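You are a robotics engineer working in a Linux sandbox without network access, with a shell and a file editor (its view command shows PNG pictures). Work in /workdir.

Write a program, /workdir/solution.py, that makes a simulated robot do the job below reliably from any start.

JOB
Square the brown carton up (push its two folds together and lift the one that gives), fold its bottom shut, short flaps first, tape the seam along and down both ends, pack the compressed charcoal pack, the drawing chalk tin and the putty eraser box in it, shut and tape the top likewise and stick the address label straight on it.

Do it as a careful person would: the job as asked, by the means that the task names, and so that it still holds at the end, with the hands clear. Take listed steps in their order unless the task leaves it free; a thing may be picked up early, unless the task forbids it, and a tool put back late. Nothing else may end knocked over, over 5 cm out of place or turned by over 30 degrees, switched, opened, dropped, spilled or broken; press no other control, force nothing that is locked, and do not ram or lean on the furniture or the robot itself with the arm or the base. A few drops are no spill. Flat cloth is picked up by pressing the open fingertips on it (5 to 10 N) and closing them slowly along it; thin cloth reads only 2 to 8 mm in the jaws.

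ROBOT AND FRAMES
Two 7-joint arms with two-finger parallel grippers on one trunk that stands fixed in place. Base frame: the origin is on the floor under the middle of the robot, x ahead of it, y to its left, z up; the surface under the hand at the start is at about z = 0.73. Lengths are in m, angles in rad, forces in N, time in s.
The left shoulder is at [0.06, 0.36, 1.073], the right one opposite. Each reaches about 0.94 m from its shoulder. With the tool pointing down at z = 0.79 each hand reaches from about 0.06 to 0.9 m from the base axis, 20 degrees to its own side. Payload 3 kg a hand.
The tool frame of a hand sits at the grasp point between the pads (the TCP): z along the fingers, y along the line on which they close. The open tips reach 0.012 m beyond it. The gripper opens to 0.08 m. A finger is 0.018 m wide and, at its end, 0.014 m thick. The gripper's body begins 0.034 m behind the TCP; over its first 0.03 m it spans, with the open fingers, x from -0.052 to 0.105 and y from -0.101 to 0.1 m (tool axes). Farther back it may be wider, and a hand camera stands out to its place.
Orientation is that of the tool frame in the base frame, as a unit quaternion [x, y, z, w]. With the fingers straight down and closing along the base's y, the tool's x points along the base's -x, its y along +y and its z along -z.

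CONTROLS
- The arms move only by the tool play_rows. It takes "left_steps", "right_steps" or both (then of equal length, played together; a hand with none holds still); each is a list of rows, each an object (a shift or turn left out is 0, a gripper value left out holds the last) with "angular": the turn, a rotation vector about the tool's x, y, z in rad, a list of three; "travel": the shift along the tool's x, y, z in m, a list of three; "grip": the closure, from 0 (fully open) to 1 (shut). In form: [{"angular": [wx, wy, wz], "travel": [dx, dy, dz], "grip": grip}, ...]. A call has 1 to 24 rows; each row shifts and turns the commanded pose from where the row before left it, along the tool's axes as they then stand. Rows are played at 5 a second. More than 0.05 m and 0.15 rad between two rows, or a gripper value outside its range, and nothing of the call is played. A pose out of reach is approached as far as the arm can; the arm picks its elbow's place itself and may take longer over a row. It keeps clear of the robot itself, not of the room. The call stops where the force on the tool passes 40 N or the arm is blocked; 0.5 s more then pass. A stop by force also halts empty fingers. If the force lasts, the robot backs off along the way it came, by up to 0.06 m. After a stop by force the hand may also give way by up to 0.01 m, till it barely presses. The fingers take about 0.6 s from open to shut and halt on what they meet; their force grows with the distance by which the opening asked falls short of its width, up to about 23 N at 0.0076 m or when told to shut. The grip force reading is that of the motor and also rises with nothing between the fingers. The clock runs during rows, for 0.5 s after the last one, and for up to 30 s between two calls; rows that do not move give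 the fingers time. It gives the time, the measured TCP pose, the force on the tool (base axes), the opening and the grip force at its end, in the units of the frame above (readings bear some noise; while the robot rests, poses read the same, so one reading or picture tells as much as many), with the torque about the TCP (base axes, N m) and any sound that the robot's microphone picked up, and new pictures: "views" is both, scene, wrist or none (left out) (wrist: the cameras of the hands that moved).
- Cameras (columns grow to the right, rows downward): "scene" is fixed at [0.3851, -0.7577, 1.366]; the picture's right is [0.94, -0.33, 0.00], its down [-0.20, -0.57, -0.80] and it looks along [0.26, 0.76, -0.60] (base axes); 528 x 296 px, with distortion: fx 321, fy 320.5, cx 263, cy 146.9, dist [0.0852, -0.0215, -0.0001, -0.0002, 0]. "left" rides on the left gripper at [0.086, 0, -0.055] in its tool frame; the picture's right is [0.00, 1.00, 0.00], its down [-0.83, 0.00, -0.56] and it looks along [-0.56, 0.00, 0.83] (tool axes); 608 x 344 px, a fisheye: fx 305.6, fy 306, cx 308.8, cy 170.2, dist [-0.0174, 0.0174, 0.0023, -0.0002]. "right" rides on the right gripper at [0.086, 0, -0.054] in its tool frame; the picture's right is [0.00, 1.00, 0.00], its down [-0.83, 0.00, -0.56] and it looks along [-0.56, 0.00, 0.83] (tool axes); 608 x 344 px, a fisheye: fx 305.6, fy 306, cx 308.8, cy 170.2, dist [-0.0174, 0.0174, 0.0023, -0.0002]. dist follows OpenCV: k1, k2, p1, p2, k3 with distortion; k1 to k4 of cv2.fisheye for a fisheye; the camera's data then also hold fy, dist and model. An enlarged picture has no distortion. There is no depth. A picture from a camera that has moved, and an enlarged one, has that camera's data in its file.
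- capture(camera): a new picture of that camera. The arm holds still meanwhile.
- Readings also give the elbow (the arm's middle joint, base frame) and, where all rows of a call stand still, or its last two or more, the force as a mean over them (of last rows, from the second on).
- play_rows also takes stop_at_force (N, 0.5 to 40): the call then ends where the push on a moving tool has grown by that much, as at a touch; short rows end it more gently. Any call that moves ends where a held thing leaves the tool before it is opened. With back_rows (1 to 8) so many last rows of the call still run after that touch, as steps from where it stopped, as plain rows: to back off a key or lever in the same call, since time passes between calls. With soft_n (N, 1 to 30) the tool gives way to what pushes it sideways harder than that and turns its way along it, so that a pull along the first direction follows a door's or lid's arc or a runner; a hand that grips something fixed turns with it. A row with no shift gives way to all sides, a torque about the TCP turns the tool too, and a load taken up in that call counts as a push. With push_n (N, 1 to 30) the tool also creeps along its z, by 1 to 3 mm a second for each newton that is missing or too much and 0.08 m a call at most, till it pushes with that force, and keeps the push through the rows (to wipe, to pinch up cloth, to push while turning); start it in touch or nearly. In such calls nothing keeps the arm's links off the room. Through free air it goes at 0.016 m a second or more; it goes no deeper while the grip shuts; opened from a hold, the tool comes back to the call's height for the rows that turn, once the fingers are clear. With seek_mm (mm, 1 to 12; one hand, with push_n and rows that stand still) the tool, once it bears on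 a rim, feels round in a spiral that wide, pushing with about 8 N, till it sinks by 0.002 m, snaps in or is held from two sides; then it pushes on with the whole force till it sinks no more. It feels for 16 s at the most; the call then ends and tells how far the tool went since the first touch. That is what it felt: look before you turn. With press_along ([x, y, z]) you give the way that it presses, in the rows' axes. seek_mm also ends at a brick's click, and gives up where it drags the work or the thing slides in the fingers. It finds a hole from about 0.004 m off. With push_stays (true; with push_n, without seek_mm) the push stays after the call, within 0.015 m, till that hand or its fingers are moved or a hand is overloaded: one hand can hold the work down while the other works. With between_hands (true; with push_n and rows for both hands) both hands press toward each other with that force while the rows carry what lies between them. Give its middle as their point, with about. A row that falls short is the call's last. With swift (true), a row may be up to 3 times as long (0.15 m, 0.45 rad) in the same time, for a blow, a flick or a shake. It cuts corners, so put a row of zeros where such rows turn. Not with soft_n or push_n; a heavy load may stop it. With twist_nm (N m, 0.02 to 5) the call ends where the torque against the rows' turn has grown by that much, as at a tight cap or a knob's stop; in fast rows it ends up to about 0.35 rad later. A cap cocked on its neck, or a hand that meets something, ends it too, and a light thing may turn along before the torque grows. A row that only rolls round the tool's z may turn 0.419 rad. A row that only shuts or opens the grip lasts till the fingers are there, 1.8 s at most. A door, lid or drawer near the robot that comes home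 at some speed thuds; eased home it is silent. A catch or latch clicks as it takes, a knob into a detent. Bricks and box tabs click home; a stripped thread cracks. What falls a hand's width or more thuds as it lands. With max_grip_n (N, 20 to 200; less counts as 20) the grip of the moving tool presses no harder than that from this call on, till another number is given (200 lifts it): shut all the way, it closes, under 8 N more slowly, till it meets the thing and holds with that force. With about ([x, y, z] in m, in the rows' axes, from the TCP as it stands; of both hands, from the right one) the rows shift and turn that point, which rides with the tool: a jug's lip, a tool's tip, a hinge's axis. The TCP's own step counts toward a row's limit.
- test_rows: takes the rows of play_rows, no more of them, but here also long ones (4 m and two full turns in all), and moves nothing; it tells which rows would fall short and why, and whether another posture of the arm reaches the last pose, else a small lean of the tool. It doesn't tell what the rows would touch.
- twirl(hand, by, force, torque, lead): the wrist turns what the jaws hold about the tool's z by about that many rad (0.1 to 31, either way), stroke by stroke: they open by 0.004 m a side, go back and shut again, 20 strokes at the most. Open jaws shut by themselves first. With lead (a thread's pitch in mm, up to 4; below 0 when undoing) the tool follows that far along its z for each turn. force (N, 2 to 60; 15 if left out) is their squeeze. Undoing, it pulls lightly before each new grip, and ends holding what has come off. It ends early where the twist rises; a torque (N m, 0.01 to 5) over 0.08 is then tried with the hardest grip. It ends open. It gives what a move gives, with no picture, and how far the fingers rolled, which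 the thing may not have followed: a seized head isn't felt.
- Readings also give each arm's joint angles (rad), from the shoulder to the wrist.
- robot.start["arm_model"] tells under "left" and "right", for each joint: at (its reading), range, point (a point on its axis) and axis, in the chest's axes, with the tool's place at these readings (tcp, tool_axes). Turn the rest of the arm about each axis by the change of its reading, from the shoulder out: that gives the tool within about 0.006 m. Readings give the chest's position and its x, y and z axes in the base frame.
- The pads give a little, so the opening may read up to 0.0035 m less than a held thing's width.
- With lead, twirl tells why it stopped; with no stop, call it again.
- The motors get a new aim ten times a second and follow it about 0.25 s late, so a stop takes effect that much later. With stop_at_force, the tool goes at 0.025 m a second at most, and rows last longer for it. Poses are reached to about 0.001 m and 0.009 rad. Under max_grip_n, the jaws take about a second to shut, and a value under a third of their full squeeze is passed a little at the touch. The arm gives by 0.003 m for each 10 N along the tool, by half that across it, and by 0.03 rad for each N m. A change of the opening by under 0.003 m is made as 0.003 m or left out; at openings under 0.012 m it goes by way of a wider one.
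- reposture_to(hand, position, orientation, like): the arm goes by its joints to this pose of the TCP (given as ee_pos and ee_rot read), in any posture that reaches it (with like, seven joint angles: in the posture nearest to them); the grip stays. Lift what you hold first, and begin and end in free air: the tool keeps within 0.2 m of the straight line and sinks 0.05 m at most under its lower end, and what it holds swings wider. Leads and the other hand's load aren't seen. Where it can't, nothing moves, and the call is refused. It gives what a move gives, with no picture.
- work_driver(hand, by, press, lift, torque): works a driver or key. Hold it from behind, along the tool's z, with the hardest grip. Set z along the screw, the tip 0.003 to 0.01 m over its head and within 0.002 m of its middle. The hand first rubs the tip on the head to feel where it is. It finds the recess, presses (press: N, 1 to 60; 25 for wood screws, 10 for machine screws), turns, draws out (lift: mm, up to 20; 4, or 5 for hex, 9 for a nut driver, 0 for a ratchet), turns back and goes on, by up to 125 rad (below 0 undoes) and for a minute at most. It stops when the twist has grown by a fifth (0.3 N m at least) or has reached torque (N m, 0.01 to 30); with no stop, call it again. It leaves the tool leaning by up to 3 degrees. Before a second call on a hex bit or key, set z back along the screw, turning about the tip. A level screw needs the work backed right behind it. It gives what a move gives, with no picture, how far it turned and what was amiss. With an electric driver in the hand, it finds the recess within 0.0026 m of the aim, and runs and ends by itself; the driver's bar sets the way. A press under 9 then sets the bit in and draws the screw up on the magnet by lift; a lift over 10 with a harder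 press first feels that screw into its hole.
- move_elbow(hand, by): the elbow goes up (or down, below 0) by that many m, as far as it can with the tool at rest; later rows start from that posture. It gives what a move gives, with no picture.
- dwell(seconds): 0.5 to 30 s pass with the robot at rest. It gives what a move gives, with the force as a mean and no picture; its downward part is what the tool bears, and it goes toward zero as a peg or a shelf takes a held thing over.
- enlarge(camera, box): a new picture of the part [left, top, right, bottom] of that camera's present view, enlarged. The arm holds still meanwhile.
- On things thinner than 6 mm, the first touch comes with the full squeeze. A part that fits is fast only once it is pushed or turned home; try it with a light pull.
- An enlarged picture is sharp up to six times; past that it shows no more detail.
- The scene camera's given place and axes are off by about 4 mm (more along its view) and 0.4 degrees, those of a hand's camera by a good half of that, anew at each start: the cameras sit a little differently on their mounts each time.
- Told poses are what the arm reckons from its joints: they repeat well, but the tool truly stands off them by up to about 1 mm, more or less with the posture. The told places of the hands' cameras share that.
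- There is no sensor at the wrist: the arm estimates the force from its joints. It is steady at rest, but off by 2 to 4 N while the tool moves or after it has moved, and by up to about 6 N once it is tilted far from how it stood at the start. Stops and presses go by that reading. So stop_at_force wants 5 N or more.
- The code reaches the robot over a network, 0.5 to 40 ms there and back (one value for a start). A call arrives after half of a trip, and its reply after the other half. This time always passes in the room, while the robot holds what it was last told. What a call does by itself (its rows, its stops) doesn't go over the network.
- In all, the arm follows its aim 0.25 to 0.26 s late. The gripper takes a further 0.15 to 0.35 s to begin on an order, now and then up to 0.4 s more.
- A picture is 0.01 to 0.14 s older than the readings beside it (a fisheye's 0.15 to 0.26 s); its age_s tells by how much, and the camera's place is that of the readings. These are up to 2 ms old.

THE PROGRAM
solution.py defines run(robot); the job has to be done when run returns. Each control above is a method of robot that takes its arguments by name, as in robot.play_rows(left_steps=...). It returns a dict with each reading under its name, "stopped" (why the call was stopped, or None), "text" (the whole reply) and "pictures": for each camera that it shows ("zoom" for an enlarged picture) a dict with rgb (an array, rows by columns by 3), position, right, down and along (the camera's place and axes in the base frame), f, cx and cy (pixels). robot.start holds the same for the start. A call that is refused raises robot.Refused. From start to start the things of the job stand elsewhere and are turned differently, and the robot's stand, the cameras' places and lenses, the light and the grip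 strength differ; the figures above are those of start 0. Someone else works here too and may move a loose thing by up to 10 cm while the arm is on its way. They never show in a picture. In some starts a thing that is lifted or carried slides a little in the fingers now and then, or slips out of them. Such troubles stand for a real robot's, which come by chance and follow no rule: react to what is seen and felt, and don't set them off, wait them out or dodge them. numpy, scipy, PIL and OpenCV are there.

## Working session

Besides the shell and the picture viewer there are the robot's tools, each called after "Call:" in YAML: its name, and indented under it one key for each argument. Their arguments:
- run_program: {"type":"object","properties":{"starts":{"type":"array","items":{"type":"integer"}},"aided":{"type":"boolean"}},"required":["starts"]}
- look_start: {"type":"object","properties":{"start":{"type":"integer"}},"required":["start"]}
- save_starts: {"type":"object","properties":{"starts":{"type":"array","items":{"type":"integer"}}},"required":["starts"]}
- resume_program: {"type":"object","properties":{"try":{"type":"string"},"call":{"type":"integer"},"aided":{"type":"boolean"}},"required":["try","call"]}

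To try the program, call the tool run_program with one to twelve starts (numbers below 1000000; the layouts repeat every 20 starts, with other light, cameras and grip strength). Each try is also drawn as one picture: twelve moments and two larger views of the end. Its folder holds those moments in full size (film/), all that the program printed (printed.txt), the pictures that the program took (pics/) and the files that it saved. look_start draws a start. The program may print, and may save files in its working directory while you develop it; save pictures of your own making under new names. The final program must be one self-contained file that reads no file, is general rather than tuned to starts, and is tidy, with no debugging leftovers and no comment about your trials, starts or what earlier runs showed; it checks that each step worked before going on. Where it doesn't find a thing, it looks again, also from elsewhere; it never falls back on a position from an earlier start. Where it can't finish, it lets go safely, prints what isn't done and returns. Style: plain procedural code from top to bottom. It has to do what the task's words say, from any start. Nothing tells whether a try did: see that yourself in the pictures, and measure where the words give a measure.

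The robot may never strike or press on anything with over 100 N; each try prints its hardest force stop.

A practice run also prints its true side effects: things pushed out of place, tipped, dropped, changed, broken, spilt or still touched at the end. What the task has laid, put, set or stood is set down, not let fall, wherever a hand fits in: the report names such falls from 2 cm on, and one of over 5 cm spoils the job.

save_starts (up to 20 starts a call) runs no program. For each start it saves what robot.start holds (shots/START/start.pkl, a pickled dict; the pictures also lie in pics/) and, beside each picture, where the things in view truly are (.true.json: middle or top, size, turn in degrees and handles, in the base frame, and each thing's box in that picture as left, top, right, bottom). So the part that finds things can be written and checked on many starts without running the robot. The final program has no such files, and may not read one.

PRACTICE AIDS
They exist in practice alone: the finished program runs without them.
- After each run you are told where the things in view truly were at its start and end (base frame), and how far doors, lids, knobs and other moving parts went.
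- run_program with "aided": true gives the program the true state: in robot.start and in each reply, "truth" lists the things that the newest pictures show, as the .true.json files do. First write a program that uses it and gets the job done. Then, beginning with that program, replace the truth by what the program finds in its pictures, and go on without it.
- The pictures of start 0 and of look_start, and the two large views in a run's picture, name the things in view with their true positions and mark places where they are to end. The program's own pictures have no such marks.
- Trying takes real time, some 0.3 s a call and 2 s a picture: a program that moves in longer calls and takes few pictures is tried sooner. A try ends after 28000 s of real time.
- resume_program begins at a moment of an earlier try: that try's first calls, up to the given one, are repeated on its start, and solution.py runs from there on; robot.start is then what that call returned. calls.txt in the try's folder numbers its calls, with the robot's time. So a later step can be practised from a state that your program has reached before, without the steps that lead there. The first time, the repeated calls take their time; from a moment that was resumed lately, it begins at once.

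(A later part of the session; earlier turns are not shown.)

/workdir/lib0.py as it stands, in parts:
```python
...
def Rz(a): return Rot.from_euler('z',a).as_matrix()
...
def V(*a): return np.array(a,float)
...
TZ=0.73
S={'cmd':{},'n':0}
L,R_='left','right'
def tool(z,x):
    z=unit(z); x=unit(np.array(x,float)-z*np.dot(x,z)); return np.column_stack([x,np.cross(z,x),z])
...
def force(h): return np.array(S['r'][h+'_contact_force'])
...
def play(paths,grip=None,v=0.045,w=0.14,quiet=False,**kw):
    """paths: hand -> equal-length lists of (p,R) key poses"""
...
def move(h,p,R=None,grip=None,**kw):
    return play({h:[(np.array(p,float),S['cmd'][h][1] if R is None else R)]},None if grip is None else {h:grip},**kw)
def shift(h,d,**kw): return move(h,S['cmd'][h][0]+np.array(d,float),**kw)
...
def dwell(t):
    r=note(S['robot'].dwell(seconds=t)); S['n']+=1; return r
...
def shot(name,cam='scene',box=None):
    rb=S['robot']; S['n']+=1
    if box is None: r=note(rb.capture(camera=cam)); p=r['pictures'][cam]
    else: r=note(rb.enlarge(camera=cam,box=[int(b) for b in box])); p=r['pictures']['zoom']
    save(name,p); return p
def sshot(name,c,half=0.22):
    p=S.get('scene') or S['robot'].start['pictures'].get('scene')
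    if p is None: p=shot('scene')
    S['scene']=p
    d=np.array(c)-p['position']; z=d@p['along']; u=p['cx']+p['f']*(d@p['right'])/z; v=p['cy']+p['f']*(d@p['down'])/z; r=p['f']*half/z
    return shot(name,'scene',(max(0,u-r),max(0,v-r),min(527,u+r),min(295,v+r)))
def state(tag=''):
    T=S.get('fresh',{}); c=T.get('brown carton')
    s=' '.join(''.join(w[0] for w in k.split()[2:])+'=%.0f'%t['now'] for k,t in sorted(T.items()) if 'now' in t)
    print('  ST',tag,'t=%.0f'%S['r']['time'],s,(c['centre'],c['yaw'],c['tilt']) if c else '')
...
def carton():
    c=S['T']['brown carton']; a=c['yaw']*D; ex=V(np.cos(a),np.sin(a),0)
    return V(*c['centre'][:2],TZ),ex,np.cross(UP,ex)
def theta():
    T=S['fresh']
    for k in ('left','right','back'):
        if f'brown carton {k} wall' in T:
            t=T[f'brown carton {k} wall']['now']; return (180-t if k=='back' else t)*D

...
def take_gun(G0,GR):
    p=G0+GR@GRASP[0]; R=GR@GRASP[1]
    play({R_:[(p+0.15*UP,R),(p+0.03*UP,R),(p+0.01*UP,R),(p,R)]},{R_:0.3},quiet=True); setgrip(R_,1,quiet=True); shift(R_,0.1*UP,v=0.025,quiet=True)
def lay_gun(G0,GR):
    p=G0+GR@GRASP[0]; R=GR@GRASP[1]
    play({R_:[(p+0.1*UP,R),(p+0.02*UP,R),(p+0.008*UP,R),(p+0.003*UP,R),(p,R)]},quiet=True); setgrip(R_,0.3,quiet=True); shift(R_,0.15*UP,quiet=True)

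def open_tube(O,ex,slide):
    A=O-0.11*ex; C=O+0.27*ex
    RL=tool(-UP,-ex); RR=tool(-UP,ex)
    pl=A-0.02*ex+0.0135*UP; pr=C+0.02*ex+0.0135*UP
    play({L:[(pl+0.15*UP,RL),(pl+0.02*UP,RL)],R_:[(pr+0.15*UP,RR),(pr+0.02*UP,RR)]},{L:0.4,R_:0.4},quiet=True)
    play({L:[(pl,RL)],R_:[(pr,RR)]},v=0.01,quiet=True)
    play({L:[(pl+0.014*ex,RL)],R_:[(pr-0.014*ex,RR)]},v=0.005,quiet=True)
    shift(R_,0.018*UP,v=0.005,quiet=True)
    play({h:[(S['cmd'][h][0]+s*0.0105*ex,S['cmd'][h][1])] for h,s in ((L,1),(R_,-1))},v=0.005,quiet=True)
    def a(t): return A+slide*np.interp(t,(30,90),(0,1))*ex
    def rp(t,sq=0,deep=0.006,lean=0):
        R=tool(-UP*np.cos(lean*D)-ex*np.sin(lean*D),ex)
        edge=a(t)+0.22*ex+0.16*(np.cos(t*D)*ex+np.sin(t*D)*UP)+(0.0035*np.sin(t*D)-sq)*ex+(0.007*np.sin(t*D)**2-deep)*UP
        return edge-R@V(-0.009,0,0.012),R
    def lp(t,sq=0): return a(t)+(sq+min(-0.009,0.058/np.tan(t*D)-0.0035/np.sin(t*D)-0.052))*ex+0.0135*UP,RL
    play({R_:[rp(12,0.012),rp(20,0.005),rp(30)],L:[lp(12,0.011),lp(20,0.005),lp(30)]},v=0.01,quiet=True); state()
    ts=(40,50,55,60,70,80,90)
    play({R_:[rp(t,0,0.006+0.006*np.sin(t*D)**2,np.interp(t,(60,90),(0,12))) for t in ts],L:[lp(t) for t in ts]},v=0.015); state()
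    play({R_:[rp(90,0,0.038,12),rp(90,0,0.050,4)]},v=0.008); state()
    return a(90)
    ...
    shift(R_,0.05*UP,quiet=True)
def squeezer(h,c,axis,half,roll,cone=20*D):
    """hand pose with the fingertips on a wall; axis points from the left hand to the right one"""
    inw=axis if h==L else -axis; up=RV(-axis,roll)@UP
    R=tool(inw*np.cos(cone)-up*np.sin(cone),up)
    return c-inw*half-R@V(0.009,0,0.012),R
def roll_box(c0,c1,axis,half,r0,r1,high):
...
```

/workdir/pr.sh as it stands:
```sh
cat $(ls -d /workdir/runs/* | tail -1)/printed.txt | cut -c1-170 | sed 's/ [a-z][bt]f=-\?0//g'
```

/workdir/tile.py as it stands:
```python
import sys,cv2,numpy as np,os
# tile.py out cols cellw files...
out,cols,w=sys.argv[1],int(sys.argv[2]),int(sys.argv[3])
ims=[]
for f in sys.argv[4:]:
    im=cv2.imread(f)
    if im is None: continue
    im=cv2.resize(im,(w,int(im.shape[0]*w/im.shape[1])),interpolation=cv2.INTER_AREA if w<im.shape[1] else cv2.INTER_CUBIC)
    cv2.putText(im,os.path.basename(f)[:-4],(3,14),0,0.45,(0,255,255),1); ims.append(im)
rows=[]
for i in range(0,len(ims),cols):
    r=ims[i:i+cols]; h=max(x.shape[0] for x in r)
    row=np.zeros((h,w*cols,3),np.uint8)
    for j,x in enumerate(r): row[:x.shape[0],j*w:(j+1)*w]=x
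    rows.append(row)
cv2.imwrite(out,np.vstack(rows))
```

```bash
cd /workdir; cat > e1.py <<'E'
def trial(lean,lift,llean=0,vg=True,gap=0.05):
    O,ex,ez=carton(); A=O-0.11*ex; C=O+0.27*ex
    RL=tool(-UP*np.cos(llean*D)+ex*np.sin(llean*D),-ex); la=lean*D
    pl=A-0.011*ex+(0.0015+0.018*max(0,np.sin(llean*D)))*UP-RL@V(-0.009,0,0.012)
    if vg:
        z=-UP*np.cos(la)-ex*np.sin(la); y=-ex*np.cos(la)+UP*np.sin(la); RR=np.column_stack([np.cross(y,z),y,z])
        pr=C+0.011*ex+(0.0015+0.014*np.sin(la))*UP-RR@V(0,-gap/2,0.012)
    else:
        RR=tool(-UP*np.cos(la)-ex*np.sin(la),ex); pr=C+0.011*ex+(0.0015+0.018*max(0,np.sin(la)))*UP-RR@V(-0.009,0,0.012)
    play({L:[(pl+0.08*UP,RL),(pl+0.02*UP,RL)],R_:[(pr+0.08*UP,RR),(pr+0.02*UP,RR)]},{L:0.4,R_:1-gap/0.08},quiet=True)
    play({L:[(pl,RL)],R_:[(pr,RR)]},v=0.01,quiet=True)
    play({L:[(pl+0.014*ex,RL)],R_:[(pr-0.014*ex,RR)]},v=0.005,quiet=True)
    shift(R_,lift*UP,v=0.005,quiet=True)
    tot=0; out=[]
    for k in range(12):
        d=0.0015; tot+=d
        play({h:[(S['cmd'][h][0]+s*d*ex,S['cmd'][h][1])] for h,s in ((L,1),(R_,-1))},v=0.005,quiet=True)
        f=(force(R_)-force(L))@ex/2; out.append('%.0f:%.0f'%(f,theta()/D))
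        if theta()>4*D or f>31: break
    print('lean',lean,'lift',lift,'llean',llean,'V' if vg else 'side',' '.join(out),'tilt',S['T']['brown carton']['tilt'])
    play({L:[(pl+0.014*ex,RL),(pl+0.014*ex,RL),(pl,RL)],R_:[(pr-0.014*ex+lift*UP,RR),(pr-0.014*ex,RR),(pr,RR)]},v=0.005,quiet=True)
    play({L:[(pl+0.08*UP,RL)],R_:[(pr+0.08*UP,RR)]},quiet=True)
def job():
    G0,GR=V(0.674,-0.496,TZ)+Rz(10*D)@V(0,-0.0047,0),Rz(10*D)
    take_gun(G0,GR); lay_gun(G0+V(-0.05,-0.2,0),GR)
    trial(25,0.018); trial(14,0.018,gap=0.07); trial(25,0.008); trial(25,0.035); trial(25,0.018,10); trial(25,0.018,-10)
    trial(0,0.018,vg=False); trial(0,0.008,vg=False); trial(0,0.035,vg=False); trial(10,0.018,vg=False); trial(-10,0.018,vg=False); trial(0,0.018,10,vg=False)
E
cat lib0.py e1.py > solution.py
```

```text
(no output)
```

Call:
run_program:
  starts: [14]
  aided: true

```text
start 14: the program ran to its end; ended at 143 s after 118 calls; force stops 0; side effects: none; picture: runs/023_start14/film.png
truly, at the start (base frame, m): brown carton middle [0.643, -0.105, 0.732], turned -90.0 degrees; compressed charcoal pack middle [0.626, 0.267, 0.76], turned -90.0 degrees; brown carton inside top [0.603, -0.105, 0.813], turned -90.0 degrees; drawing chalk tin middle [0.536, 0.282, 0.759], turned -90.0 degrees; putty eraser box middle [0.546, 0.167, 0.765], turned 0.0 degrees; address label middle [0.76, 0.14, 0.805], turned -90.0 degrees; order board middle [0.581, 0.237, 0.746], turned -90.0 degrees; brown carton front bottom flap middle [0.557, -0.105, 0.732], turned to 0.0 degrees (shut 90.0, open 0.0); brown carton left bottom flap middle [0.561, -0.075, 0.738], turned to 0.0 degrees (shut 90.0, open 0.0); brown carton left wall middle [0.643, -0.075, 0.738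], turned to 2.0 degrees (shut 90.0, open 0.0); brown carton back bottom flap middle [0.557, -0.265, 0.741], turned to 0.0 degrees (shut 90.0, open 0.0); brown carton back wall middle [0.643, -0.265, 0.741], turned to 178.0 degrees (shut 90.0, open 0.0); brown carton right bottom flap middle [0.561, -0.295, 0.735], turned to -0.0 degrees (shut 90.0, open 0.0); brown carton right wall middle [0.643, -0.295, 0.735], turned to 2.0 degrees (shut 90.0, open 0.0); brown carton left top flap middle [0.725, -0.075, 0.738], turned to 0.0 degrees (shut 90.0, open 0.0); brown carton front top flap middle [0.729, -0.105, 0.732], turned to 0.0 degrees (shut 90.0, open 0.0)
truly, at the end (base frame, m): brown carton middle [0.646, -0.097, 0.732], turned -90.0 degrees; compressed charcoal pack middle [0.626, 0.267, 0.76], turned -90.0 degrees; brown carton inside top [0.606, -0.097, 0.813], turned -90.0 degrees; drawing chalk tin middle [0.536, 0.282, 0.759], turned -90.0 degrees; putty eraser box middle [0.546, 0.167, 0.765], turned 0.0 degrees; address label middle [0.76, 0.14, 0.805], turned -90.0 degrees; brown carton right wall middle [0.646, -0.288, 0.735], turned to 2.0 degrees (shut 90.0, open 0.0); brown carton left wall middle [0.646, -0.067, 0.738], turned to 2.0 degrees (shut 90.0, open 0.0); brown carton back wall middle [0.646, -0.257, 0.741], turned to 178.0 degrees (shut 90.0, open 0.0); brown carton right bottom flap middle [0.563, -0.287, 0.735], turned to -0.0 degrees (shut 90.0, open 0.0); brown carton left bottom flap middle [0.563, -0.067, 0.738], turned to 0.0 degrees (shut 90.0, open 0.0); brown carton left top flap middle [0.728, -0.067, 0.738], turned to 0.0 degrees (shut 90.0, open 0.0); brown carton right top flap middle [0.728, -0.287, 0.735], turned to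 -0.0 degrees (shut 90.0, open 0.0); brown carton back bottom flap middle [0.559, -0.257, 0.741], turned to 0.0 degrees (shut 90.0, open 0.0); brown carton back top flap middle [0.732, -0.257, 0.741], turned to 0.0 degrees (shut 90.0, open 0.0); brown carton front bottom flap middle [0.559, -0.097, 0.732], turned to 0.0 degrees (shut 90.0, open 0.0)
truly, parts that move: brown carton front bottom flap turns from 90 (shut) to 0 (open) degrees: 0 at the start, 0 to 0 on the way, 0 at the end; brown carton left bottom flap turns from 90 (shut) to 0 (open) degrees: 0 at the start, 0 to 0 on the way, 0 at the end; brown carton left wall turns from 90 (shut) to 0 (open) degrees: 2 at the start, 2 to 15.5 on the way, 2 at the end; brown carton back bottom flap turns from 90 (shut) to 0 (open) degrees: 0 at the start, 0 to 0 on the way, 0 at the end; brown carton back wall turns from 90 (shut) to 0 (open) degrees: 178 at the start, 164.6 to 178 on the way, 178 at the end; brown carton right bottom flap turns from 90 (shut) to 0 (open) degrees: -0 at the start, -0 to -0 on the way, -0 at the end; brown carton right wall turns from 90 (shut) to 0 (open) degrees: 2 at the start, 2 to 15.4 on the way, 2 at the end; brown carton left top flap turns from 90 (shut) to 0 (open) degrees: 0 at the start, 0 to 0 on the way, 0 at the end
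lean 25 lift 0.018 llean 0 V 6:2 8:2 10:2 13:9 tilt 0
lean 14 lift 0.018 llean 0 V 6:2 8:2 11:2 14:2 16:2 18:2 22:2 25:2 27:2 30:2 32:2 tilt 3
lean 25 lift 0.008 llean 0 V 7:2 10:2 14:2 16:5 tilt 0
lean 25 lift 0.035 llean 0 V 6:2 7:2 10:2 13:2 15:2 16:16 tilt 0
lean 25 lift 0.018 llean 10 V 6:5 tilt 1
lean 25 lift 0.018 llean -10 V 8:5 tilt 1
lean 0 lift 0.018 llean 0 side 7:2 10:8 tilt 0
lean 0 lift 0.008 llean 0 side 8:3 11:5 tilt 0
lean 0 lift 0.035 llean 0 side 6:2 8:2 12:3 13:15 tilt 0
lean 10 lift 0.018 llean 0 side 8:4 10:9 tilt 0
lean -10 lift 0.018 llean 0 side 8:8 tilt 0
lean 0 lift 0.018 llean 10 side 7:2 9:8 tilt 0
```

```bash
cd /workdir
python3 - <<'E'
s=open('lib0.py').read()
a=s.index("def open_tube"); b=s.index("def squeezer")
s=s[:a]+'''def open_tube(O,ex,slide,top=135,hold=8):
    A=O-0.11*ex; C=O+0.27*ex; gap=0.05; la=25*D
    RL=tool(-UP,-ex)
    def attitude(la):
        z=-UP*np.cos(la)-ex*np.sin(la); y=-ex*np.cos(la)+UP*np.sin(la); return np.column_stack([np.cross(y,z),y,z])
    RR=attitude(la)
    pl=A-0.020*ex+0.0135*UP; pr=C+0.011*ex+(0.0015+0.014*np.sin(la))*UP-RR@V(0,-gap/2,0.012)
    play({L:[(pl+0.15*UP,RL),(pl+0.02*UP,RL)],R_:[(pr+0.15*UP,RR),(pr+0.02*UP,RR)]},{L:0.4,R_:1-gap/0.08},quiet=True)
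    play({L:[(pl,RL)],R_:[(pr,RR)]},v=0.01,quiet=True)
    play({L:[(pl+0.014*ex,RL)],R_:[(pr-0.014*ex,RR)]},v=0.005,quiet=True)
    shift(R_,0.018*UP,v=0.005,quiet=True)
    tot=0.003
    for k in range(12):
        d=0.002; tot+=d
        play({h:[(S['cmd'][h][0]+s*d*ex,S['cmd'][h][1])] for h,s in ((L,1),(R_,-1))},v=0.005,quiet=True)
        f=(force(R_)-force(L))@ex/2
        if theta()>4*D or f>31: break
    print('gave',f,theta()/D)
    def a(t): return A+slide*np.interp(t,(30,90),(0,1))*ex
    def fold(t): return a(t)+0.22*ex+0.0035*UP+0.16*(np.cos(t*D)*ex+np.sin(t*D)*UP)
    def rp(t,sq=0):
        low=np.interp(t,(30,60),(0.006,gap*np.sin(la)-0.002)); n=np.sin(t*D)*ex-np.cos(t*D)*UP
        corner=fold(t)+0.0035*n; drop=corner[2]-(fold(t)[2]+0.0035-low)
        edge=corner-drop*(UP+ex/np.tan(max(t*D,90*D-la)))-sq*ex
        return edge-RR@V(0,-gap/2,0.012),RR
    def lp(t,sq=0): return a(t)+(sq+min(-0.009,0.058/np.tan(t*D)-0.0035/np.sin(t*D)-0.051))*ex+0.0135*UP,RL
    play({R_:[rp(14,tot),rp(20,0.005),rp(30,0.001)],L:[lp(14,tot),lp(20,0.004),lp(30,0.001)]},v=0.01,quiet=True); state()
    for ts in ((40,50,55,60),(70,80,90)):
        play({R_:[rp(t) for t in ts],L:[lp(t) for t in ts]},v=0.015); state()
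    def tp(t,pen,la=0):
        R=attitude(la*D); return fold(t)-0.0418*ex+(0.0035-pen)*UP-R@V(0,gap/2,0.012),R
    play({R_:[tp(90,0.004,25)]},v=0.003); state()
    p=S['cmd'][L][0]
    play({L:[(p-0.02*ex,RL),(p+0.08*UP-0.06*ex,RL),(p+0.25*UP-0.2*ex,RL)]},quiet=True); state()
    play({R_:[tp(t,0.004,np.interp(t,(90,105),(25,2))) for t in range(95,top+1,5)]},v=0.01); state()
    dwell(hold)
    play({R_:[tp(t,0.0035,2) for t in range(top-5,89,-5)]},v=0.01); state()
    move(R_,*tp(90,-0.004,2),v=0.002,quiet=True)
    shift(R_,0.06*UP,quiet=True); state('rest')
'''+s[b:]
open('lib0.py','w').write(s)
E
cat > e1.py <<'E'
def job():
    G0,GR=V(0.674,-0.496,TZ)+Rz(10*D)@V(0,-0.0047,0),Rz(10*D)
    take_gun(G0,GR); lay_gun(G0+V(-0.05,-0.2,0),GR)
    O,ex,ez=carton()
    open_tube(O,ex,0.09)
    if abs(theta()/D-90)>15: return
    O,ex,ez=carton()
    c=O+0.0835*UP+0.16*np.cos(theta())/2*ex
    roll_box(c,V(0.6,-0.2,TZ+0.127),ex,0.1135,-45,45,0.17)
    sshot('s',V(0.6,-0.2,0.85),0.3); state()
E
cat lib0.py e1.py > solution.py
```

```text
(no output)
```

Call:
run_program:
  starts: [14]
  aided: true

```text
start 14: the program ran to its end; ended at 49 s after 25 calls; force stops 0; side effects: none; picture: runs/024_start14/film.png
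truly, at the start (base frame, m): brown carton middle [0.643, -0.105, 0.732], turned -90.0 degrees; compressed charcoal pack middle [0.626, 0.267, 0.76], turned -90.0 degrees; brown carton inside top [0.603, -0.105, 0.813], turned -90.0 degrees; drawing chalk tin middle [0.536, 0.282, 0.759], turned -90.0 degrees; putty eraser box middle [0.546, 0.167, 0.765], turned 0.0 degrees; address label middle [0.76, 0.14, 0.805], turned -90.0 degrees; order board middle [0.581, 0.237, 0.746], turned -90.0 degrees; brown carton front bottom flap middle [0.557, -0.105, 0.732], turned to 0.0 degrees (shut 90.0, open 0.0); brown carton left bottom flap middle [0.561, -0.075, 0.738], turned to 0.0 degrees (shut 90.0, open 0.0); brown carton left wall middle [0.643, -0.075, 0.738], turned to 2.0 degrees (shut 90.0, open 0.0); brown carton back bottom flap middle [0.557, -0.265, 0.741], turned to 0.0 degrees (shut 90.0, open 0.0); brown carton back wall middle [0.643, -0.265, 0.741], turned to 178.0 degrees (shut 90.0, open 0.0); brown carton right bottom flap middle [0.561, -0.295, 0.735], turned to -0.0 degrees (shut 90.0, open 0.0); brown carton right wall middle [0.643, -0.295, 0.735], turned to 2.0 degrees (shut 90.0, open 0.0); brown carton left top flap middle [0.725, -0.075, 0.738], turned to 0.0 degrees (shut 90.0, open 0.0); brown carton front top flap middle [0.729, -0.105, 0.732], turned to 0.0 degrees (shut 90.0, open 0.0)
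truly, at the end (base frame, m): brown carton middle [0.644, -0.076, 0.732], turned -91.0 degrees; compressed charcoal pack middle [0.626, 0.267, 0.76], turned -90.0 degrees; brown carton inside top [0.604, -0.075, 0.813], turned -91.0 degrees; drawing chalk tin middle [0.536, 0.282, 0.759], turned -90.0 degrees; putty eraser box middle [0.546, 0.167, 0.765], turned 0.0 degrees; address label middle [0.76, 0.14, 0.805], turned -90.0 degrees; brown carton back wall middle [0.642, -0.228, 0.785], turned to 162.0 degrees (shut 90.0, open 0.0); brown carton back top flap middle [0.728, -0.229, 0.785], turned to 0.0 degrees (shut 90.0, open 0.0); brown carton back bottom flap middle [0.555, -0.226, 0.785], turned to 0.0 degrees (shut 90.0, open 0.0); brown carton right wall middle [0.641, -0.262, 0.757], turned to 18.0 degrees (shut 90.0, open 0.0); brown carton right top flap middle [0.723, -0.263, 0.757], turned to -0.0 degrees (shut 90.0, open 0.0); brown carton right bottom flap middle [0.559, -0.261, 0.757], turned to -0.0 degrees (shut 90.0, open 0.0); order board middle [0.581, 0.237, 0.746], turned -90.0 degrees; label feeder middle [0.786, 0.14, 0.767], turned -90.0 degrees; brown carton left wall middle [0.644, -0.041, 0.76], turned to 18.0 degrees (shut 90.0, open 0.0); brown carton left bottom flap middle [0.562, -0.04, 0.76], turned to 0.0 degrees (shut 90.0, open 0.0)
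truly, parts that move: brown carton front bottom flap turns from 90 (shut) to 0 (open) degrees: 0 at the start, 0 to 0.1 on the way, 0.1 at the end; brown carton left bottom flap turns from 90 (shut) to 0 (open) degrees: 0 at the start, 0 to 0 on the way, 0 at the end; brown carton left wall turns from 90 (shut) to 0 (open) degrees: 2 at the start, 2 to 68.8 on the way, 18 at the end; brown carton back bottom flap turns from 90 (shut) to 0 (open) degrees: 0 at the start, 0 to 0 on the way, 0 at the end; brown carton back wall turns from 90 (shut) to 0 (open) degrees: 178 at the start, 111.3 to 178 on the way, 162 at the end; brown carton right bottom flap turns from 90 (shut) to 0 (open) degrees: -0 at the start, -0 to -0 on the way, -0 at the end; brown carton right wall turns from 90 (shut) to 0 (open) degrees: 2 at the start, 2 to 68.8 on the way, 18 at the end; brown carton left top flap turns from 90 (shut) to 0 (open) degrees: 0 at the start, 0 to 0 on the way, 0 at the end
gave 20.2 9.2
  ST  t=24 bbf=0 btf=0 bw=155 ftf=0 lbf=0 ltf=0 lw=25 rbf=-0 rtf=-0 rw=25 ([0.643, -0.104, 0.736], -90.0, 2)
#17 r [ 0.6427 -0.3249  0.8804] err [-0.3 -5.9  2.5] 0.014 F [-1.8, -9.3, 6.3] op 0.0512
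#17 l [ 0.6445 -0.0134  0.7433] err [ 1.5  5.  -0.2] 0.014 F [-0.5, 11.7, 2.5] op 0.048
  ST  t=26 bbf=0 btf=0 bw=128 ftf=0 lbf=0 ltf=0 lw=52 rbf=-0 rtf=-0 rw=52 ([0.643, -0.134, 0.732], -90.0, 0)
#18 r [ 0.6442 -0.302   0.9042] err [  1.2 -11.1   4.9] 0.028 F [-0.5, -19.2, 6.9] op 0.052
#18 l [ 0.6492 -0.0195  0.7507] err [ 6.2 11.   7.2] 0.058 F [-0.1, 27.1, 14.7] op 0.048
  ST  t=27 bbf=0 btf=0 bw=111 ftf=0 lbf=0 ltf=0 lw=69 rbf=-0 rtf=-0 rw=69 ([0.647, -0.154, 0.732], -91.0, 0)
#19 r [ 0.6445 -0.3033  0.9036] err [  1.5 -12.4  10.3] 0.035 F [-5.1, -23.4, 19.1] op 0.0516
  ST  t=28 bbf=0 btf=0 bw=112 ftf=0 lbf=0 ltf=0 lw=68 rbf=-0 rtf=-0 rw=68 ([0.647, -0.154, 0.732], -91.0, 0)
  ST  t=30 bbf=0 btf=0 bw=162 ftf=0 lw=18 rbf=-0 rtf=-0 rw=18 ([0.644, -0.076, 0.732], -91.0, 0)
#21 r [ 0.6424 -0.1752  0.8576] err [-0.6  0.3  0.3] 0.004 F [-1.6, 1.7, 2.8] op 0.05
  ST  t=34 bbf=0 btf=0 bw=162 fbf=0 ftf=0 ltf=0 lw=18 rbf=-0 rtf=-0 rw=18 ([0.644, -0.076, 0.732], -91.0, 0)
#23 r [ 0.6425 -0.2889  0.9048] err [-0.5 -0.3  0.2] 0.004 F [-1.2, 1.9, 2.3] op 0.05
  ST  t=47 bbf=0 btf=0 bw=162 ftf=0 lw=18 rbf=-0 rtf=-0 rw=18 ([0.644, -0.076, 0.732], -91.0, 0)
  ST rest t=49 bbf=0 btf=0 bw=162 lbf=0 lw=18 rbf=-0 rtf=-0 rw=18 ([0.644, -0.076, 0.732], -91.0, 0)
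```

```bash
cd /workdir; sh pr.sh | head -18
```

```text
gave 20.2 9.2
  ST  t=24 bw=155 lw=25 rw=25 ([0.643, -0.104, 0.736], -90.0, 2)
#17 r [ 0.6427 -0.3249  0.8804] err [-0.3 -5.9  2.5] 0.014 F [-1.8, -9.3, 6.3] op 0.0512
#17 l [ 0.6445 -0.0134  0.7433] err [ 1.5  5.  -0.2] 0.014 F [-0.5, 11.7, 2.5] op 0.048
  ST  t=26 bw=128 lw=52 rw=52 ([0.643, -0.134, 0.732], -90.0, 0)
#18 r [ 0.6442 -0.302   0.9042] err [  1.2 -11.1   4.9] 0.028 F [-0.5, -19.2, 6.9] op 0.052
#18 l [ 0.6492 -0.0195  0.7507] err [ 6.2 11.   7.2] 0.058 F [-0.1, 27.1, 14.7] op 0.048
  ST  t=27 bw=111 lw=69 rw=69 ([0.647, -0.154, 0.732], -91.0, 0)
#19 r [ 0.6445 -0.3033  0.9036] err [  1.5 -12.4  10.3] 0.035 F [-5.1, -23.4, 19.1] op 0.0516
  ST  t=28 bw=112 lw=68 rw=68 ([0.647, -0.154, 0.732], -91.0, 0)
  ST  t=30 bw=162 lw=18 rw=18 ([0.644, -0.076, 0.732], -91.0, 0)
#21 r [ 0.6424 -0.1752  0.8576] err [-0.6  0.3  0.3] 0.004 F [-1.6, 1.7, 2.8] op 0.05
  ST  t=34 bw=162 lw=18 rw=18 ([0.644, -0.076, 0.732], -91.0, 0)
#23 r [ 0.6425 -0.2889  0.9048] err [-0.5 -0.3  0.2] 0.004 F [-1.2, 1.9, 2.3] op 0.05
  ST  t=47 bw=162 lw=18 rw=18 ([0.644, -0.076, 0.732], -91.0, 0)
  ST rest t=49 bw=162 lw=18 rw=18 ([0.644, -0.076, 0.732], -91.0, 0)
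```

```bash
cd /workdir; python3 - <<'E'
s=open('lib0.py').read()
a=s.index("    def rp(t,sq=0):"); b=s.index("def squeezer")
s=s[:a]+'''    def rp(t,sq=0,pen=0):
        R=attitude(np.interp(t,(50,90),(25,3))*D)
        return fold(t)+(0.001*np.sin(t*D)-sq)*ex-(0.001+pen)*UP-R@V(0,-gap/2,0.012),R
    def lp(t,sq=0): return a(t)+(sq+min(-0.009,0.058/np.tan(t*D)-0.0035/np.sin(t*D)-0.051))*ex+0.0135*UP,RL
    play({R_:[rp(14,tot),rp(20,0.005),rp(30,0.001)],L:[lp(14,tot),lp(20,0.004),lp(30,0.001)]},v=0.01,quiet=True); state()
    for ts in ((40,50,55,60),(70,80,90)):
        play({R_:[rp(t) for t in ts],L:[lp(t) for t in ts]},v=0.015); state()
    play({R_:[rp(90,0,0.003)]},v=0.003); state()
    p=S['cmd'][L][0]
    play({L:[(p-0.02*ex,RL),(p+0.08*UP-0.06*ex,RL),(p+0.25*UP-0.2*ex,RL)]},quiet=True); state()
    play({R_:[rp(t,0,0.003) for t in range(95,top+1,5)]},v=0.01); state()
    dwell(hold)
    play({R_:[rp(t,0,0.0025) for t in range(top-5,89,-5)]},v=0.01); state()
    move(R_,*rp(90,0,-0.008),v=0.002,quiet=True)
    shift(R_,0.06*UP,quiet=True); state('rest')
'''+s[b:]
open('lib0.py','w').write(s)
E
cat lib0.py e1.py > solution.py
```

```text
(no output)
```

Call:
run_program:
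  starts: [14]
  aided: true

```text
start 14: the program ran to its end; ended at 67 s after 33 calls; force stops 0; side effects: none; picture: runs/025_start14/film.png
truly, at the start (base frame, m): brown carton middle [0.643, -0.105, 0.732], turned -90.0 degrees; compressed charcoal pack middle [0.626, 0.267, 0.76], turned -90.0 degrees; brown carton inside top [0.603, -0.105, 0.813], turned -90.0 degrees; drawing chalk tin middle [0.536, 0.282, 0.759], turned -90.0 degrees; putty eraser box middle [0.546, 0.167, 0.765], turned 0.0 degrees; address label middle [0.76, 0.14, 0.805], turned -90.0 degrees; order board middle [0.581, 0.237, 0.746], turned -90.0 degrees; brown carton front bottom flap middle [0.557, -0.105, 0.732], turned to 0.0 degrees (shut 90.0, open 0.0); brown carton left bottom flap middle [0.561, -0.075, 0.738], turned to 0.0 degrees (shut 90.0, open 0.0); brown carton left wall middle [0.643, -0.075, 0.738], turned to 2.0 degrees (shut 90.0, open 0.0); brown carton back bottom flap middle [0.557, -0.265, 0.741], turned to 0.0 degrees (shut 90.0, open 0.0); brown carton back wall middle [0.643, -0.265, 0.741], turned to 178.0 degrees (shut 90.0, open 0.0); brown carton right bottom flap middle [0.561, -0.295, 0.735], turned to -0.0 degrees (shut 90.0, open 0.0); brown carton right wall middle [0.643, -0.295, 0.735], turned to 2.0 degrees (shut 90.0, open 0.0); brown carton left top flap middle [0.725, -0.075, 0.738], turned to 0.0 degrees (shut 90.0, open 0.0); brown carton front top flap middle [0.729, -0.105, 0.732], turned to 0.0 degrees (shut 90.0, open 0.0)
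truly, at the end (base frame, m): brown carton middle [0.526, -0.192, 0.732], turned -91.0 degrees; compressed charcoal pack middle [0.626, 0.267, 0.76], turned -90.0 degrees; brown carton inside top [0.487, -0.191, 0.813], turned -91.0 degrees; drawing chalk tin middle [0.536, 0.282, 0.759], turned -90.0 degrees; putty eraser box middle [0.546, 0.167, 0.765], turned 0.0 degrees; address label middle [0.76, 0.14, 0.805], turned -90.0 degrees; brown carton left top flap middle [0.611, -0.086, 0.814], turned to 1.5 degrees (shut 90.0, open 0.0); brown carton right top flap middle [0.607, -0.308, 0.813], turned to 1.5 degrees (shut 90.0, open 0.0); brown carton left wall middle [0.528, -0.084, 0.814], turned to 87.2 degrees (shut 90.0, open 0.0); brown carton right wall middle [0.525, -0.308, 0.814], turned to 87.2 degrees (shut 90.0, open 0.0); brown carton back top flap middle [0.613, -0.201, 0.895], turned to 0.1 degrees (shut 90.0, open 0.0); brown carton back wall middle [0.526, -0.2, 0.895], turned to 92.8 degrees (shut 90.0, open 0.0); brown carton left bottom flap middle [0.446, -0.083, 0.814], turned to -0.0 degrees (shut 90.0, open 0.0); brown carton right bottom flap middle [0.442, -0.306, 0.813], turned to -0.0 degrees (shut 90.0, open 0.0); brown carton back bottom flap middle [0.44, -0.198, 0.895], turned to 0.2 degrees (shut 90.0, open 0.0); label feeder middle [0.786, 0.14, 0.767], turned -90.0 degrees
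truly, parts that move: brown carton front bottom flap turns from 90 (shut) to 0 (open) degrees: 0 at the start, 0 to 0.1 on the way, 0.1 at the end; brown carton left bottom flap turns from 90 (shut) to 0 (open) degrees: 0 at the start, 0 to 0 on the way, -0 at the end; brown carton left wall turns from 90 (shut) to 0 (open) degrees: 2 at the start, 2 to 135 on the way, 87.2 at the end; brown carton back bottom flap turns from 90 (shut) to 0 (open) degrees: 0 at the start, 0 to 0.2 on the way, 0.2 at the end; brown carton back wall turns from 90 (shut) to 0 (open) degrees: 178 at the start, 45 to 178 on the way, 92.8 at the end; brown carton right bottom flap turns from 90 (shut) to 0 (open) degrees: -0 at the start, -0 to -0 on the way, -0 at the end; brown carton right wall turns from 90 (shut) to 0 (open) degrees: 2 at the start, 2 to 135 on the way, 87.2 at the end; brown carton left top flap turns from 90 (shut) to 0 (open) degrees: 0 at the start, 0 to 4.4 on the way, 1.5 at the end
0 ltf=0 lw=87 rbf=-0 rtf=-0 rw=87 ([0.645, -0.189, 0.732], -90.0, 0)
#18 r [ 0.6432 -0.2835  0.9076] err [ 0.2 -1.8  4.8] 0.007 F [-2.1, -2.4, 8.0] op 0.0504
  ST  t=27 bbf=0 btf=0 bw=93 fbf=0 lbf=0 ltf=0 lw=87 rbf=-0 rtf=-0 rw=87 ([0.645, -0.189, 0.732], -90.0, 0)
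  ST  t=30 bbf=0 btf=0 bw=93 fbf=0 ftf=0 lbf=0 lw=87 rbf=-0 rtf=-0 rw=87 ([0.645, -0.189, 0.732], -90.0, 0)
#20 r [ 0.6443 -0.1699  0.8617] err [ 1.3 -1.7  5.8] 0.009 F [-4.0, -2.8, 13.4] op 0.0504
  ST  t=34 bbf=0 btf=0 bw=45 fbf=0 ftf=0 lbf=0 lw=135 rbf=-0 rtf=-0 rw=135 ([0.645, -0.198, 0.732], -90.0, 0)
#22 r [ 0.6429 -0.2816  0.9074] err [-0.1  0.1  4.1] 0.009 F [-2.9, 3.4, 8.8] op 0.05
  ST  t=47 bbf=0 btf=0 bw=86 fbf=0 ftf=0 lbf=-0 lw=94 rbf=-0 rtf=-0 rw=94 ([0.644, -0.204, 0.732], -90.0, 0)
  ST rest t=50 bbf=0 btf=0 bw=88 lbf=-0 ltf=-0 lw=92 rbf=-0 rtf=-0 rw=92 ([0.644, -0.204, 0.732], -90.0, 0)
#25 l [ 0.6468 -0.0429  0.8101] err [-0.3  0.5 -0.3] 0.006 F [1.8, -0.6, 1.7] op 0.048
#25 r [ 0.6464 -0.3595  0.8104] err [-0.7 -0.4 -0. ] 0.005 F [-0.8, 1.2, 3.2] op 0.0468
  ST  t=56 btf=0 bw=88 fbf=0 ftf=0 lbf=-0 ltf=-0 lw=92 rbf=-0 rtf=-0 rw=92 ([0.644, -0.204, 0.732], -90.0, 0)
#26 l [ 0.6482 -0.0732  0.8103] err [ 1.1  4.2 -0.1] 0.005 F [0.5, 8.7, 0.4] op 0.048
#26 r [ 0.647  -0.3291  0.8104] err [-0.1 -4.  -0. ] 0.005 F [-2.9, -6.6, 2.1] op 0.0472
  ST  t=57 btf=0 bw=90 fbf=0 ftf=0 lbf=-0 ltf=-0 lw=90 rbf=-0 rtf=-0 rw=90 ([0.645, -0.201, 0.732], -90.0, 0)
#27 l [ 0.6483 -0.0729  0.8957] err [ 1.2  4.5 -1.2] 0.006 F [2.2, 7.3, -0.5] op 0.048
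#27 r [ 0.6463 -0.3286  0.8965] err [-0.8 -3.5 -0.4] 0.007 F [-1.0, -6.5, 0.3] op 0.0472
  ST  t=59 btf=0 bw=90 fbf=0 ftf=0 lbf=-0 ltf=-0 lw=90 rbf=-0 rtf=-0 rw=90 ([0.645, -0.201, 0.818], -91.0, 0)
#28 l [ 0.5959 -0.0754  0.8979] err [-1.   0.7  1. ] 0.006 F [0.5, 2.0, -0.1] op 0.048
#28 r [ 0.5966 -0.3243  0.8972] err [-0.3 -0.4  0.3] 0.006 F [-2.1, 0.7, 2.6] op 0.0468
  ST  t=62 bbf=0 btf=0 bw=92 ftf=1 lbf=-0 ltf=4 lw=88 rbf=-0 rtf=5 rw=88 ([0.533, -0.194, 0.732], -91.0, 0)
#30 l [ 0.5979 -0.0729  0.8557] err [1.  3.2 1.8] 0.009 F [1.7, 7.8, 7.4] op 0.0488
#30 r [ 0.5967 -0.3269  0.8557] err [-0.2 -3.   1.8] 0.01 F [-2.3, -8.0, 9.7] op 0.0476
  ST  t=64 bbf=0 btf=0 bw=93 ftf=1 lbf=-0 ltf=3 lw=87 rbf=-0 rtf=4 rw=87 ([0.527, -0.192, 0.732], -91.0, 0)
  ST  t=67 bbf=0 btf=0 bw=93 lbf=-0 ltf=2 lw=87 rbf=-0 rtf=2 rw=87 ([0.526, -0.192, 0.732], -91.0, 0)
  ST  t=67 bbf=0 btf=0 bw=93 lbf=-0 ltf=2 lw=87 rbf=-0 rtf=2 rw=87 ([0.526, -0.192, 0.732], -91.0, 0)
```

```bash
cd /workdir; sh pr.sh | head -18
```

```text
gave 15.35 9.0
  ST  t=23 bw=153 lw=27 rw=27 ([0.643, -0.104, 0.734], -90.0, 1)
#16 r [ 0.6433 -0.325   0.8918] err [ 0.3 -3.7  1.1] 0.009 F [0.2, -5.4, 1.0] op 0.0508
#16 l [ 0.6442 -0.0155  0.7439] err [1.2 2.9 0.4] 0.01 F [-0.3, 7.7, 2.6] op 0.048
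  ST  t=25 bw=131 lw=49 rw=49 ([0.644, -0.137, 0.738], -90.0, 3)
#17 r [ 0.6431 -0.2829  0.9076] err [ 0.1 -1.2  1.8] 0.002 F [-0.1, -1.3, 3.8] op 0.0508
#17 l [ 0.6441 -0.0281  0.7447] err [1.1 2.4 1.2] 0.017 F [0.9, 4.8, 3.2] op 0.048
  ST  t=27 bw=93 lw=87 rw=87 ([0.645, -0.189, 0.732], -90.0, 0)
#18 r [ 0.6432 -0.2835  0.9076] err [ 0.2 -1.8  4.8] 0.007 F [-2.1, -2.4, 8.0] op 0.0504
  ST  t=27 bw=93 lw=87 rw=87 ([0.645, -0.189, 0.732], -90.0, 0)
  ST  t=30 bw=93 lw=87 rw=87 ([0.645, -0.189, 0.732], -90.0, 0)
#20 r [ 0.6443 -0.1699  0.8617] err [ 1.3 -1.7  5.8] 0.009 F [-4.0, -2.8, 13.4] op 0.0504
  ST  t=34 bw=45 lw=135 rw=135 ([0.645, -0.198, 0.732], -90.0, 0)
#22 r [ 0.6429 -0.2816  0.9074] err [-0.1  0.1  4.1] 0.009 F [-2.9, 3.4, 8.8] op 0.05
  ST  t=47 bw=86 lw=94 rw=94 ([0.644, -0.204, 0.732], -90.0, 0)
  ST rest t=50 bw=88 lw=92 rw=92 ([0.644, -0.204, 0.732], -90.0, 0)
#25 l [ 0.6468 -0.0429  0.8101] err [-0.3  0.5 -0.3] 0.006 F [1.8, -0.6, 1.7] op 0.048
#25 r [ 0.6464 -0.3595  0.8104] err [-0.7 -0.4 -0. ] 0.005 F [-0.8, 1.2, 3.2] op 0.0468
```

```bash
cd /workdir; tail -12 runs/025_start14/calls.txt | tr '\n' ';'; cat > e1.py <<'E'
def job():
    ex=V(0,-1,0); c0=V(0.647,-0.2015,0.9); half=0.1135
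    both=lambda seq:{h:[squeezer(h,c,ex,hf,r*D) for c,hf,r in seq] for h in (L,R_)}
    for r in range(-45,46,15):
        play(both([(c0,half-0.004,r)])); state(str(r)); print(S['T']['brown carton'])
    shot('l',L); shot('r',R_)
E
cat lib0.py e1.py > solution.py
```

```text
22 47.1 s play_rows;23 48.8 s play_rows;24 49.8 s play_rows;25 55.9 s play_rows;26 57.4 s play_rows;27 59.0 s play_rows;28 61.9 s play_rows;29 62.9 s play_rows;30 64.0 s play_rows;31 65.3 s play_rows;32 67.0 s play_rows;33 67.0 s enlarge;
```

Call:
resume_program:
  try: "025_start14"
  call: 27
  aided: true

```text
start 14: the program ran to its end; ended at 66 s after 9 calls; force stops 0; side effects: parcel right is still touched; parcel left top is still touched; picture: runs/026_start14/film.png
truly, at the start (base frame, m): brown carton middle [0.643, -0.105, 0.732], turned -90.0 degrees; compressed charcoal pack middle [0.626, 0.267, 0.76], turned -90.0 degrees; brown carton inside top [0.603, -0.105, 0.813], turned -90.0 degrees; drawing chalk tin middle [0.536, 0.282, 0.759], turned -90.0 degrees; putty eraser box middle [0.546, 0.167, 0.765], turned 0.0 degrees; address label middle [0.76, 0.14, 0.805], turned -90.0 degrees; order board middle [0.581, 0.237, 0.746], turned -90.0 degrees; brown carton front bottom flap middle [0.557, -0.105, 0.732], turned to 0.0 degrees (shut 90.0, open 0.0); brown carton left bottom flap middle [0.561, -0.075, 0.738], turned to 0.0 degrees (shut 90.0, open 0.0); brown carton left wall middle [0.643, -0.075, 0.738], turned to 2.0 degrees (shut 90.0, open 0.0); brown carton back bottom flap middle [0.557, -0.265, 0.741], turned to 0.0 degrees (shut 90.0, open 0.0); brown carton back wall middle [0.643, -0.265, 0.741], turned to 178.0 degrees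 (shut 90.0, open 0.0); brown carton right bottom flap middle [0.561, -0.295, 0.735], turned to -0.0 degrees (shut 90.0, open 0.0); brown carton right wall middle [0.643, -0.295, 0.735], turned to 2.0 degrees (shut 90.0, open 0.0); brown carton left top flap middle [0.725, -0.075, 0.738], turned to 0.0 degrees (shut 90.0, open 0.0); brown carton front top flap middle [0.729, -0.105, 0.732], turned to 0.0 degrees (shut 90.0, open 0.0)
truly, at the end (base frame, m): brown carton middle [0.597, -0.157, 0.759], turned -96.0 degrees; drawing chalk tin middle [0.536, 0.282, 0.759], turned -90.0 degrees; address label middle [0.76, 0.14, 0.805], turned -90.0 degrees; brown carton right top flap middle [0.665, -0.294, 0.865], turned to 1.0 degrees (shut 90.0, open 0.0); brown carton right wall middle [0.583, -0.286, 0.865], turned to 60.4 degrees (shut 90.0, open 0.0); brown carton left wall middle [0.606, -0.07, 0.811], turned to 60.4 degrees (shut 90.0, open 0.0); brown carton left top flap middle [0.688, -0.081, 0.811], turned to 3.6 degrees (shut 90.0, open 0.0); brown carton back top flap middle [0.678, -0.208, 0.917], turned to 0.0 degrees (shut 90.0, open 0.0); brown carton back wall middle [0.592, -0.198, 0.917], turned to 119.6 degrees (shut 90.0, open 0.0); brown carton left bottom flap middle [0.524, -0.061, 0.811], turned to -0.0 degrees (shut 90.0, open 0.0); brown carton right bottom flap middle [0.501, -0.277, 0.865], turned to -0.0 degrees (shut 90.0, open 0.0); brown carton front top flap middle [0.683, -0.167, 0.759], turned to 0.3 degrees (shut 90.0, open 0.0); brown carton back bottom flap middle [0.507, -0.189, 0.917], turned to 0.0 degrees (shut 90.0, open 0.0); brown carton front bottom flap middle [0.511, -0.148, 0.759], turned to 0.5 degrees (shut 90.0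, open 0.0); label feeder middle [0.786, 0.14, 0.767], turned -90.0 degrees; leaflet middle [1.014, -0.16, 0.863], turned -90.0 degrees
truly, parts that move: brown carton front bottom flap turns from 90 (shut) to 0 (open) degrees: 0 at the start, 0 to 0.5 on the way, 0.5 at the end; brown carton left bottom flap turns from 90 (shut) to 0 (open) degrees: 0 at the start, 0 to 0 on the way, -0 at the end; brown carton left wall turns from 90 (shut) to 0 (open) degrees: 2 at the start, 2 to 135 on the way, 60.4 at the end; brown carton back bottom flap turns from 90 (shut) to 0 (open) degrees: 0 at the start, 0 to 0 on the way, 0 at the end; brown carton back wall turns from 90 (shut) to 0 (open) degrees: 178 at the start, 45 to 178 on the way, 119.6 at the end; brown carton right bottom flap turns from 90 (shut) to 0 (open) degrees: -0 at the start, -0 to -0 on the way, -0 at the end; brown carton right wall turns from 90 (shut) to 0 (open) degrees: 2 at the start, 2 to 135 on the way, 60.4 at the end; brown carton left top flap turns from 90 (shut) to 0 (open) degrees: 0 at the start, 0 to 3.6 on the way, 3.6 at the end
-0.2] op 0.0484
#2 r [ 0.6504 -0.3248  0.897 ] err [1.2 0.6 0.8] 0.008 F [-0.1, -7.6, 1.4] op 0.0472
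  ST -30 t=61 bbf=0 btf=0 bw=108 ftf=0 lbf=-0 ltf=-0 lw=72 rbf=-0 rtf=-0 rw=72 ([0.621, -0.198, 0.79], -85.0, 21)
{'name': 'brown carton', 'centre': [0.621, -0.198, 0.79], 'size': [0.22, 0.091, 0.004], 'yaw': -85.0, 'tilt': 21, 'foot_top_z': [0.749, 0.832]}
#3 l [ 0.6464 -0.082   0.8962] err [-1.7 -4.4  0.4] 0.009 F [1.2, 2.4, 0.3] op 0.048
#3 r [ 0.6484 -0.3225  0.8956] err [ 0.3  2.9 -0.2] 0.012 F [-1.9, -0.2, 1.7] op 0.0468
  ST -15 t=62 bbf=0 btf=0 bw=116 ftf=1 lbf=-0 ltf=-0 lw=64 rbf=-0 rtf=-0 rw=64 ([0.618, -0.168, 0.756], -85.0, 12)
{'name': 'brown carton', 'centre': [0.618, -0.168, 0.756], 'size': [0.22, 0.091, 0.004], 'yaw': -85.0, 'tilt': 12, 'foot_top_z': [0.73, 0.781]}
#4 l [ 0.6449 -0.082   0.8974] err [-2.1 -4.4  1.8] 0.002 F [1.5, 1.1, 1.6] op 0.048
#4 r [ 0.6472 -0.322   0.896 ] err [0.2 3.4 0.4] 0.006 F [-4.5, -0.6, 2.2] op 0.0468
  ST 0 t=63 bbf=0 btf=0 bw=115 ftf=1 lbf=-0 ltf=0 lw=65 rbf=-0 rtf=-0 rw=65 ([0.612, -0.162, 0.752], -90.0, 11)
{'name': 'brown carton', 'centre': [0.612, -0.162, 0.752], 'size': [0.22, 0.091, 0.004], 'yaw': -90.0, 'tilt': 11, 'foot_top_z': [0.73, 0.774]}
#5 l [ 0.6439 -0.0816  0.8977] err [-2.  -4.   1.9] 0.004 F [1.5, 1.2, 0.1] op 0.048
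#5 r [ 0.6452 -0.3224  0.8962] err [-0.7  3.   0.4] 0.009 F [-3.4, -2.5, 2.1] op 0.0468
  ST 15 t=64 bbf=0 btf=0 bw=115 ftf=1 lbf=-0 ltf=1 lw=65 rbf=-0 rtf=1 rw=65 ([0.604, -0.16, 0.752], -94.0, 11)
{'name': 'brown carton', 'centre': [0.604, -0.16, 0.752], 'size': [0.22, 0.091, 0.004], 'yaw': -94.0, 'tilt': 11, 'foot_top_z': [0.73, 0.774]}
#6 l [ 0.6435 -0.0813  0.898 ] err [-1.3 -3.7  1.8] 0.003 F [3.0, 2.4, 0.6] op 0.048
#6 r [ 0.6444 -0.322   0.8969] err [-0.4  3.4  0.7] 0.01 F [-2.7, 0.0, -0.3] op 0.0472
  ST 30 t=65 bbf=0 btf=0 bw=117 ftf=1 lbf=-0 ltf=2 lw=63 rbf=-0 rtf=1 rw=63 ([0.597, -0.157, 0.755], -98.0, 12)
{'name': 'brown carton', 'centre': [0.597, -0.157, 0.755], 'size': [0.22, 0.091, 0.004], 'yaw': -98.0, 'tilt': 12, 'foot_top_z': [0.73, 0.78]}
#7 l [ 0.6432 -0.0816  0.8993] err [-0.7 -4.   2.4] 0.007 F [2.3, 2.5, 3.5] op 0.0476
#7 r [ 0.6438 -0.3224  0.8978] err [-0.1  3.   0.9] 0.015 F [-3.9, 0.1, 2.3] op 0.0472
  ST 45 t=66 bbf=0 btf=0 bw=120 ftf=0 lbf=-0 ltf=4 lw=60 rbf=-0 rtf=1 rw=60 ([0.597, -0.157, 0.759], -96.0, 14)
{'name': 'brown carton', 'centre': [0.597, -0.157, 0.759], 'size': [0.22, 0.091, 0.004], 'yaw': -96.0, 'tilt': 14, 'foot_top_z': [0.73, 0.788]}
```

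```bash
cd /workdir; sh pr.sh | head -7; python3 tile.py v/a.png 2 608 runs/026_start14/l.png runs/026_start14/r.png $(ls runs/026_start14/film/*.png | sed -n '1p;5p')
```

```text
#1 l [ 0.6512 -0.0736  0.8964] err [ 1.1  4.  -0.5] 0.007 F [-0.1, 14.2, -0.1] op 0.048
#1 r [ 0.6501 -0.3292  0.8974] err [ 0.  -3.8  0.5] 0.002 F [-4.0, -13.0, 2.4] op 0.0472
  ST -45 t=60 bw=90 lw=90 rw=90 ([0.648, -0.202, 0.818], -90.0, 0)
{'name': 'brown carton', 'centre': [0.648, -0.202, 0.818], 'size': [0.22, 0.091, 0.004], 'yaw': -90.0, 'tilt': 0, 'foot_top_z': [0.816, 0.82]}
#2 l [ 0.6486 -0.0791  0.8958] err [-0.6 -1.5 -0.4] 0.006 F [-2.1, 8.9, -0.2] op 0.0484
#2 r [ 0.6504 -0.3248  0.897 ] err [1.2 0.6 0.8] 0.008 F [-0.1, -7.6, 1.4] op 0.0472
  ST -30 t=61 bw=108 lw=72 rw=72 ([0.621, -0.198, 0.79], -85.0, 21)
```

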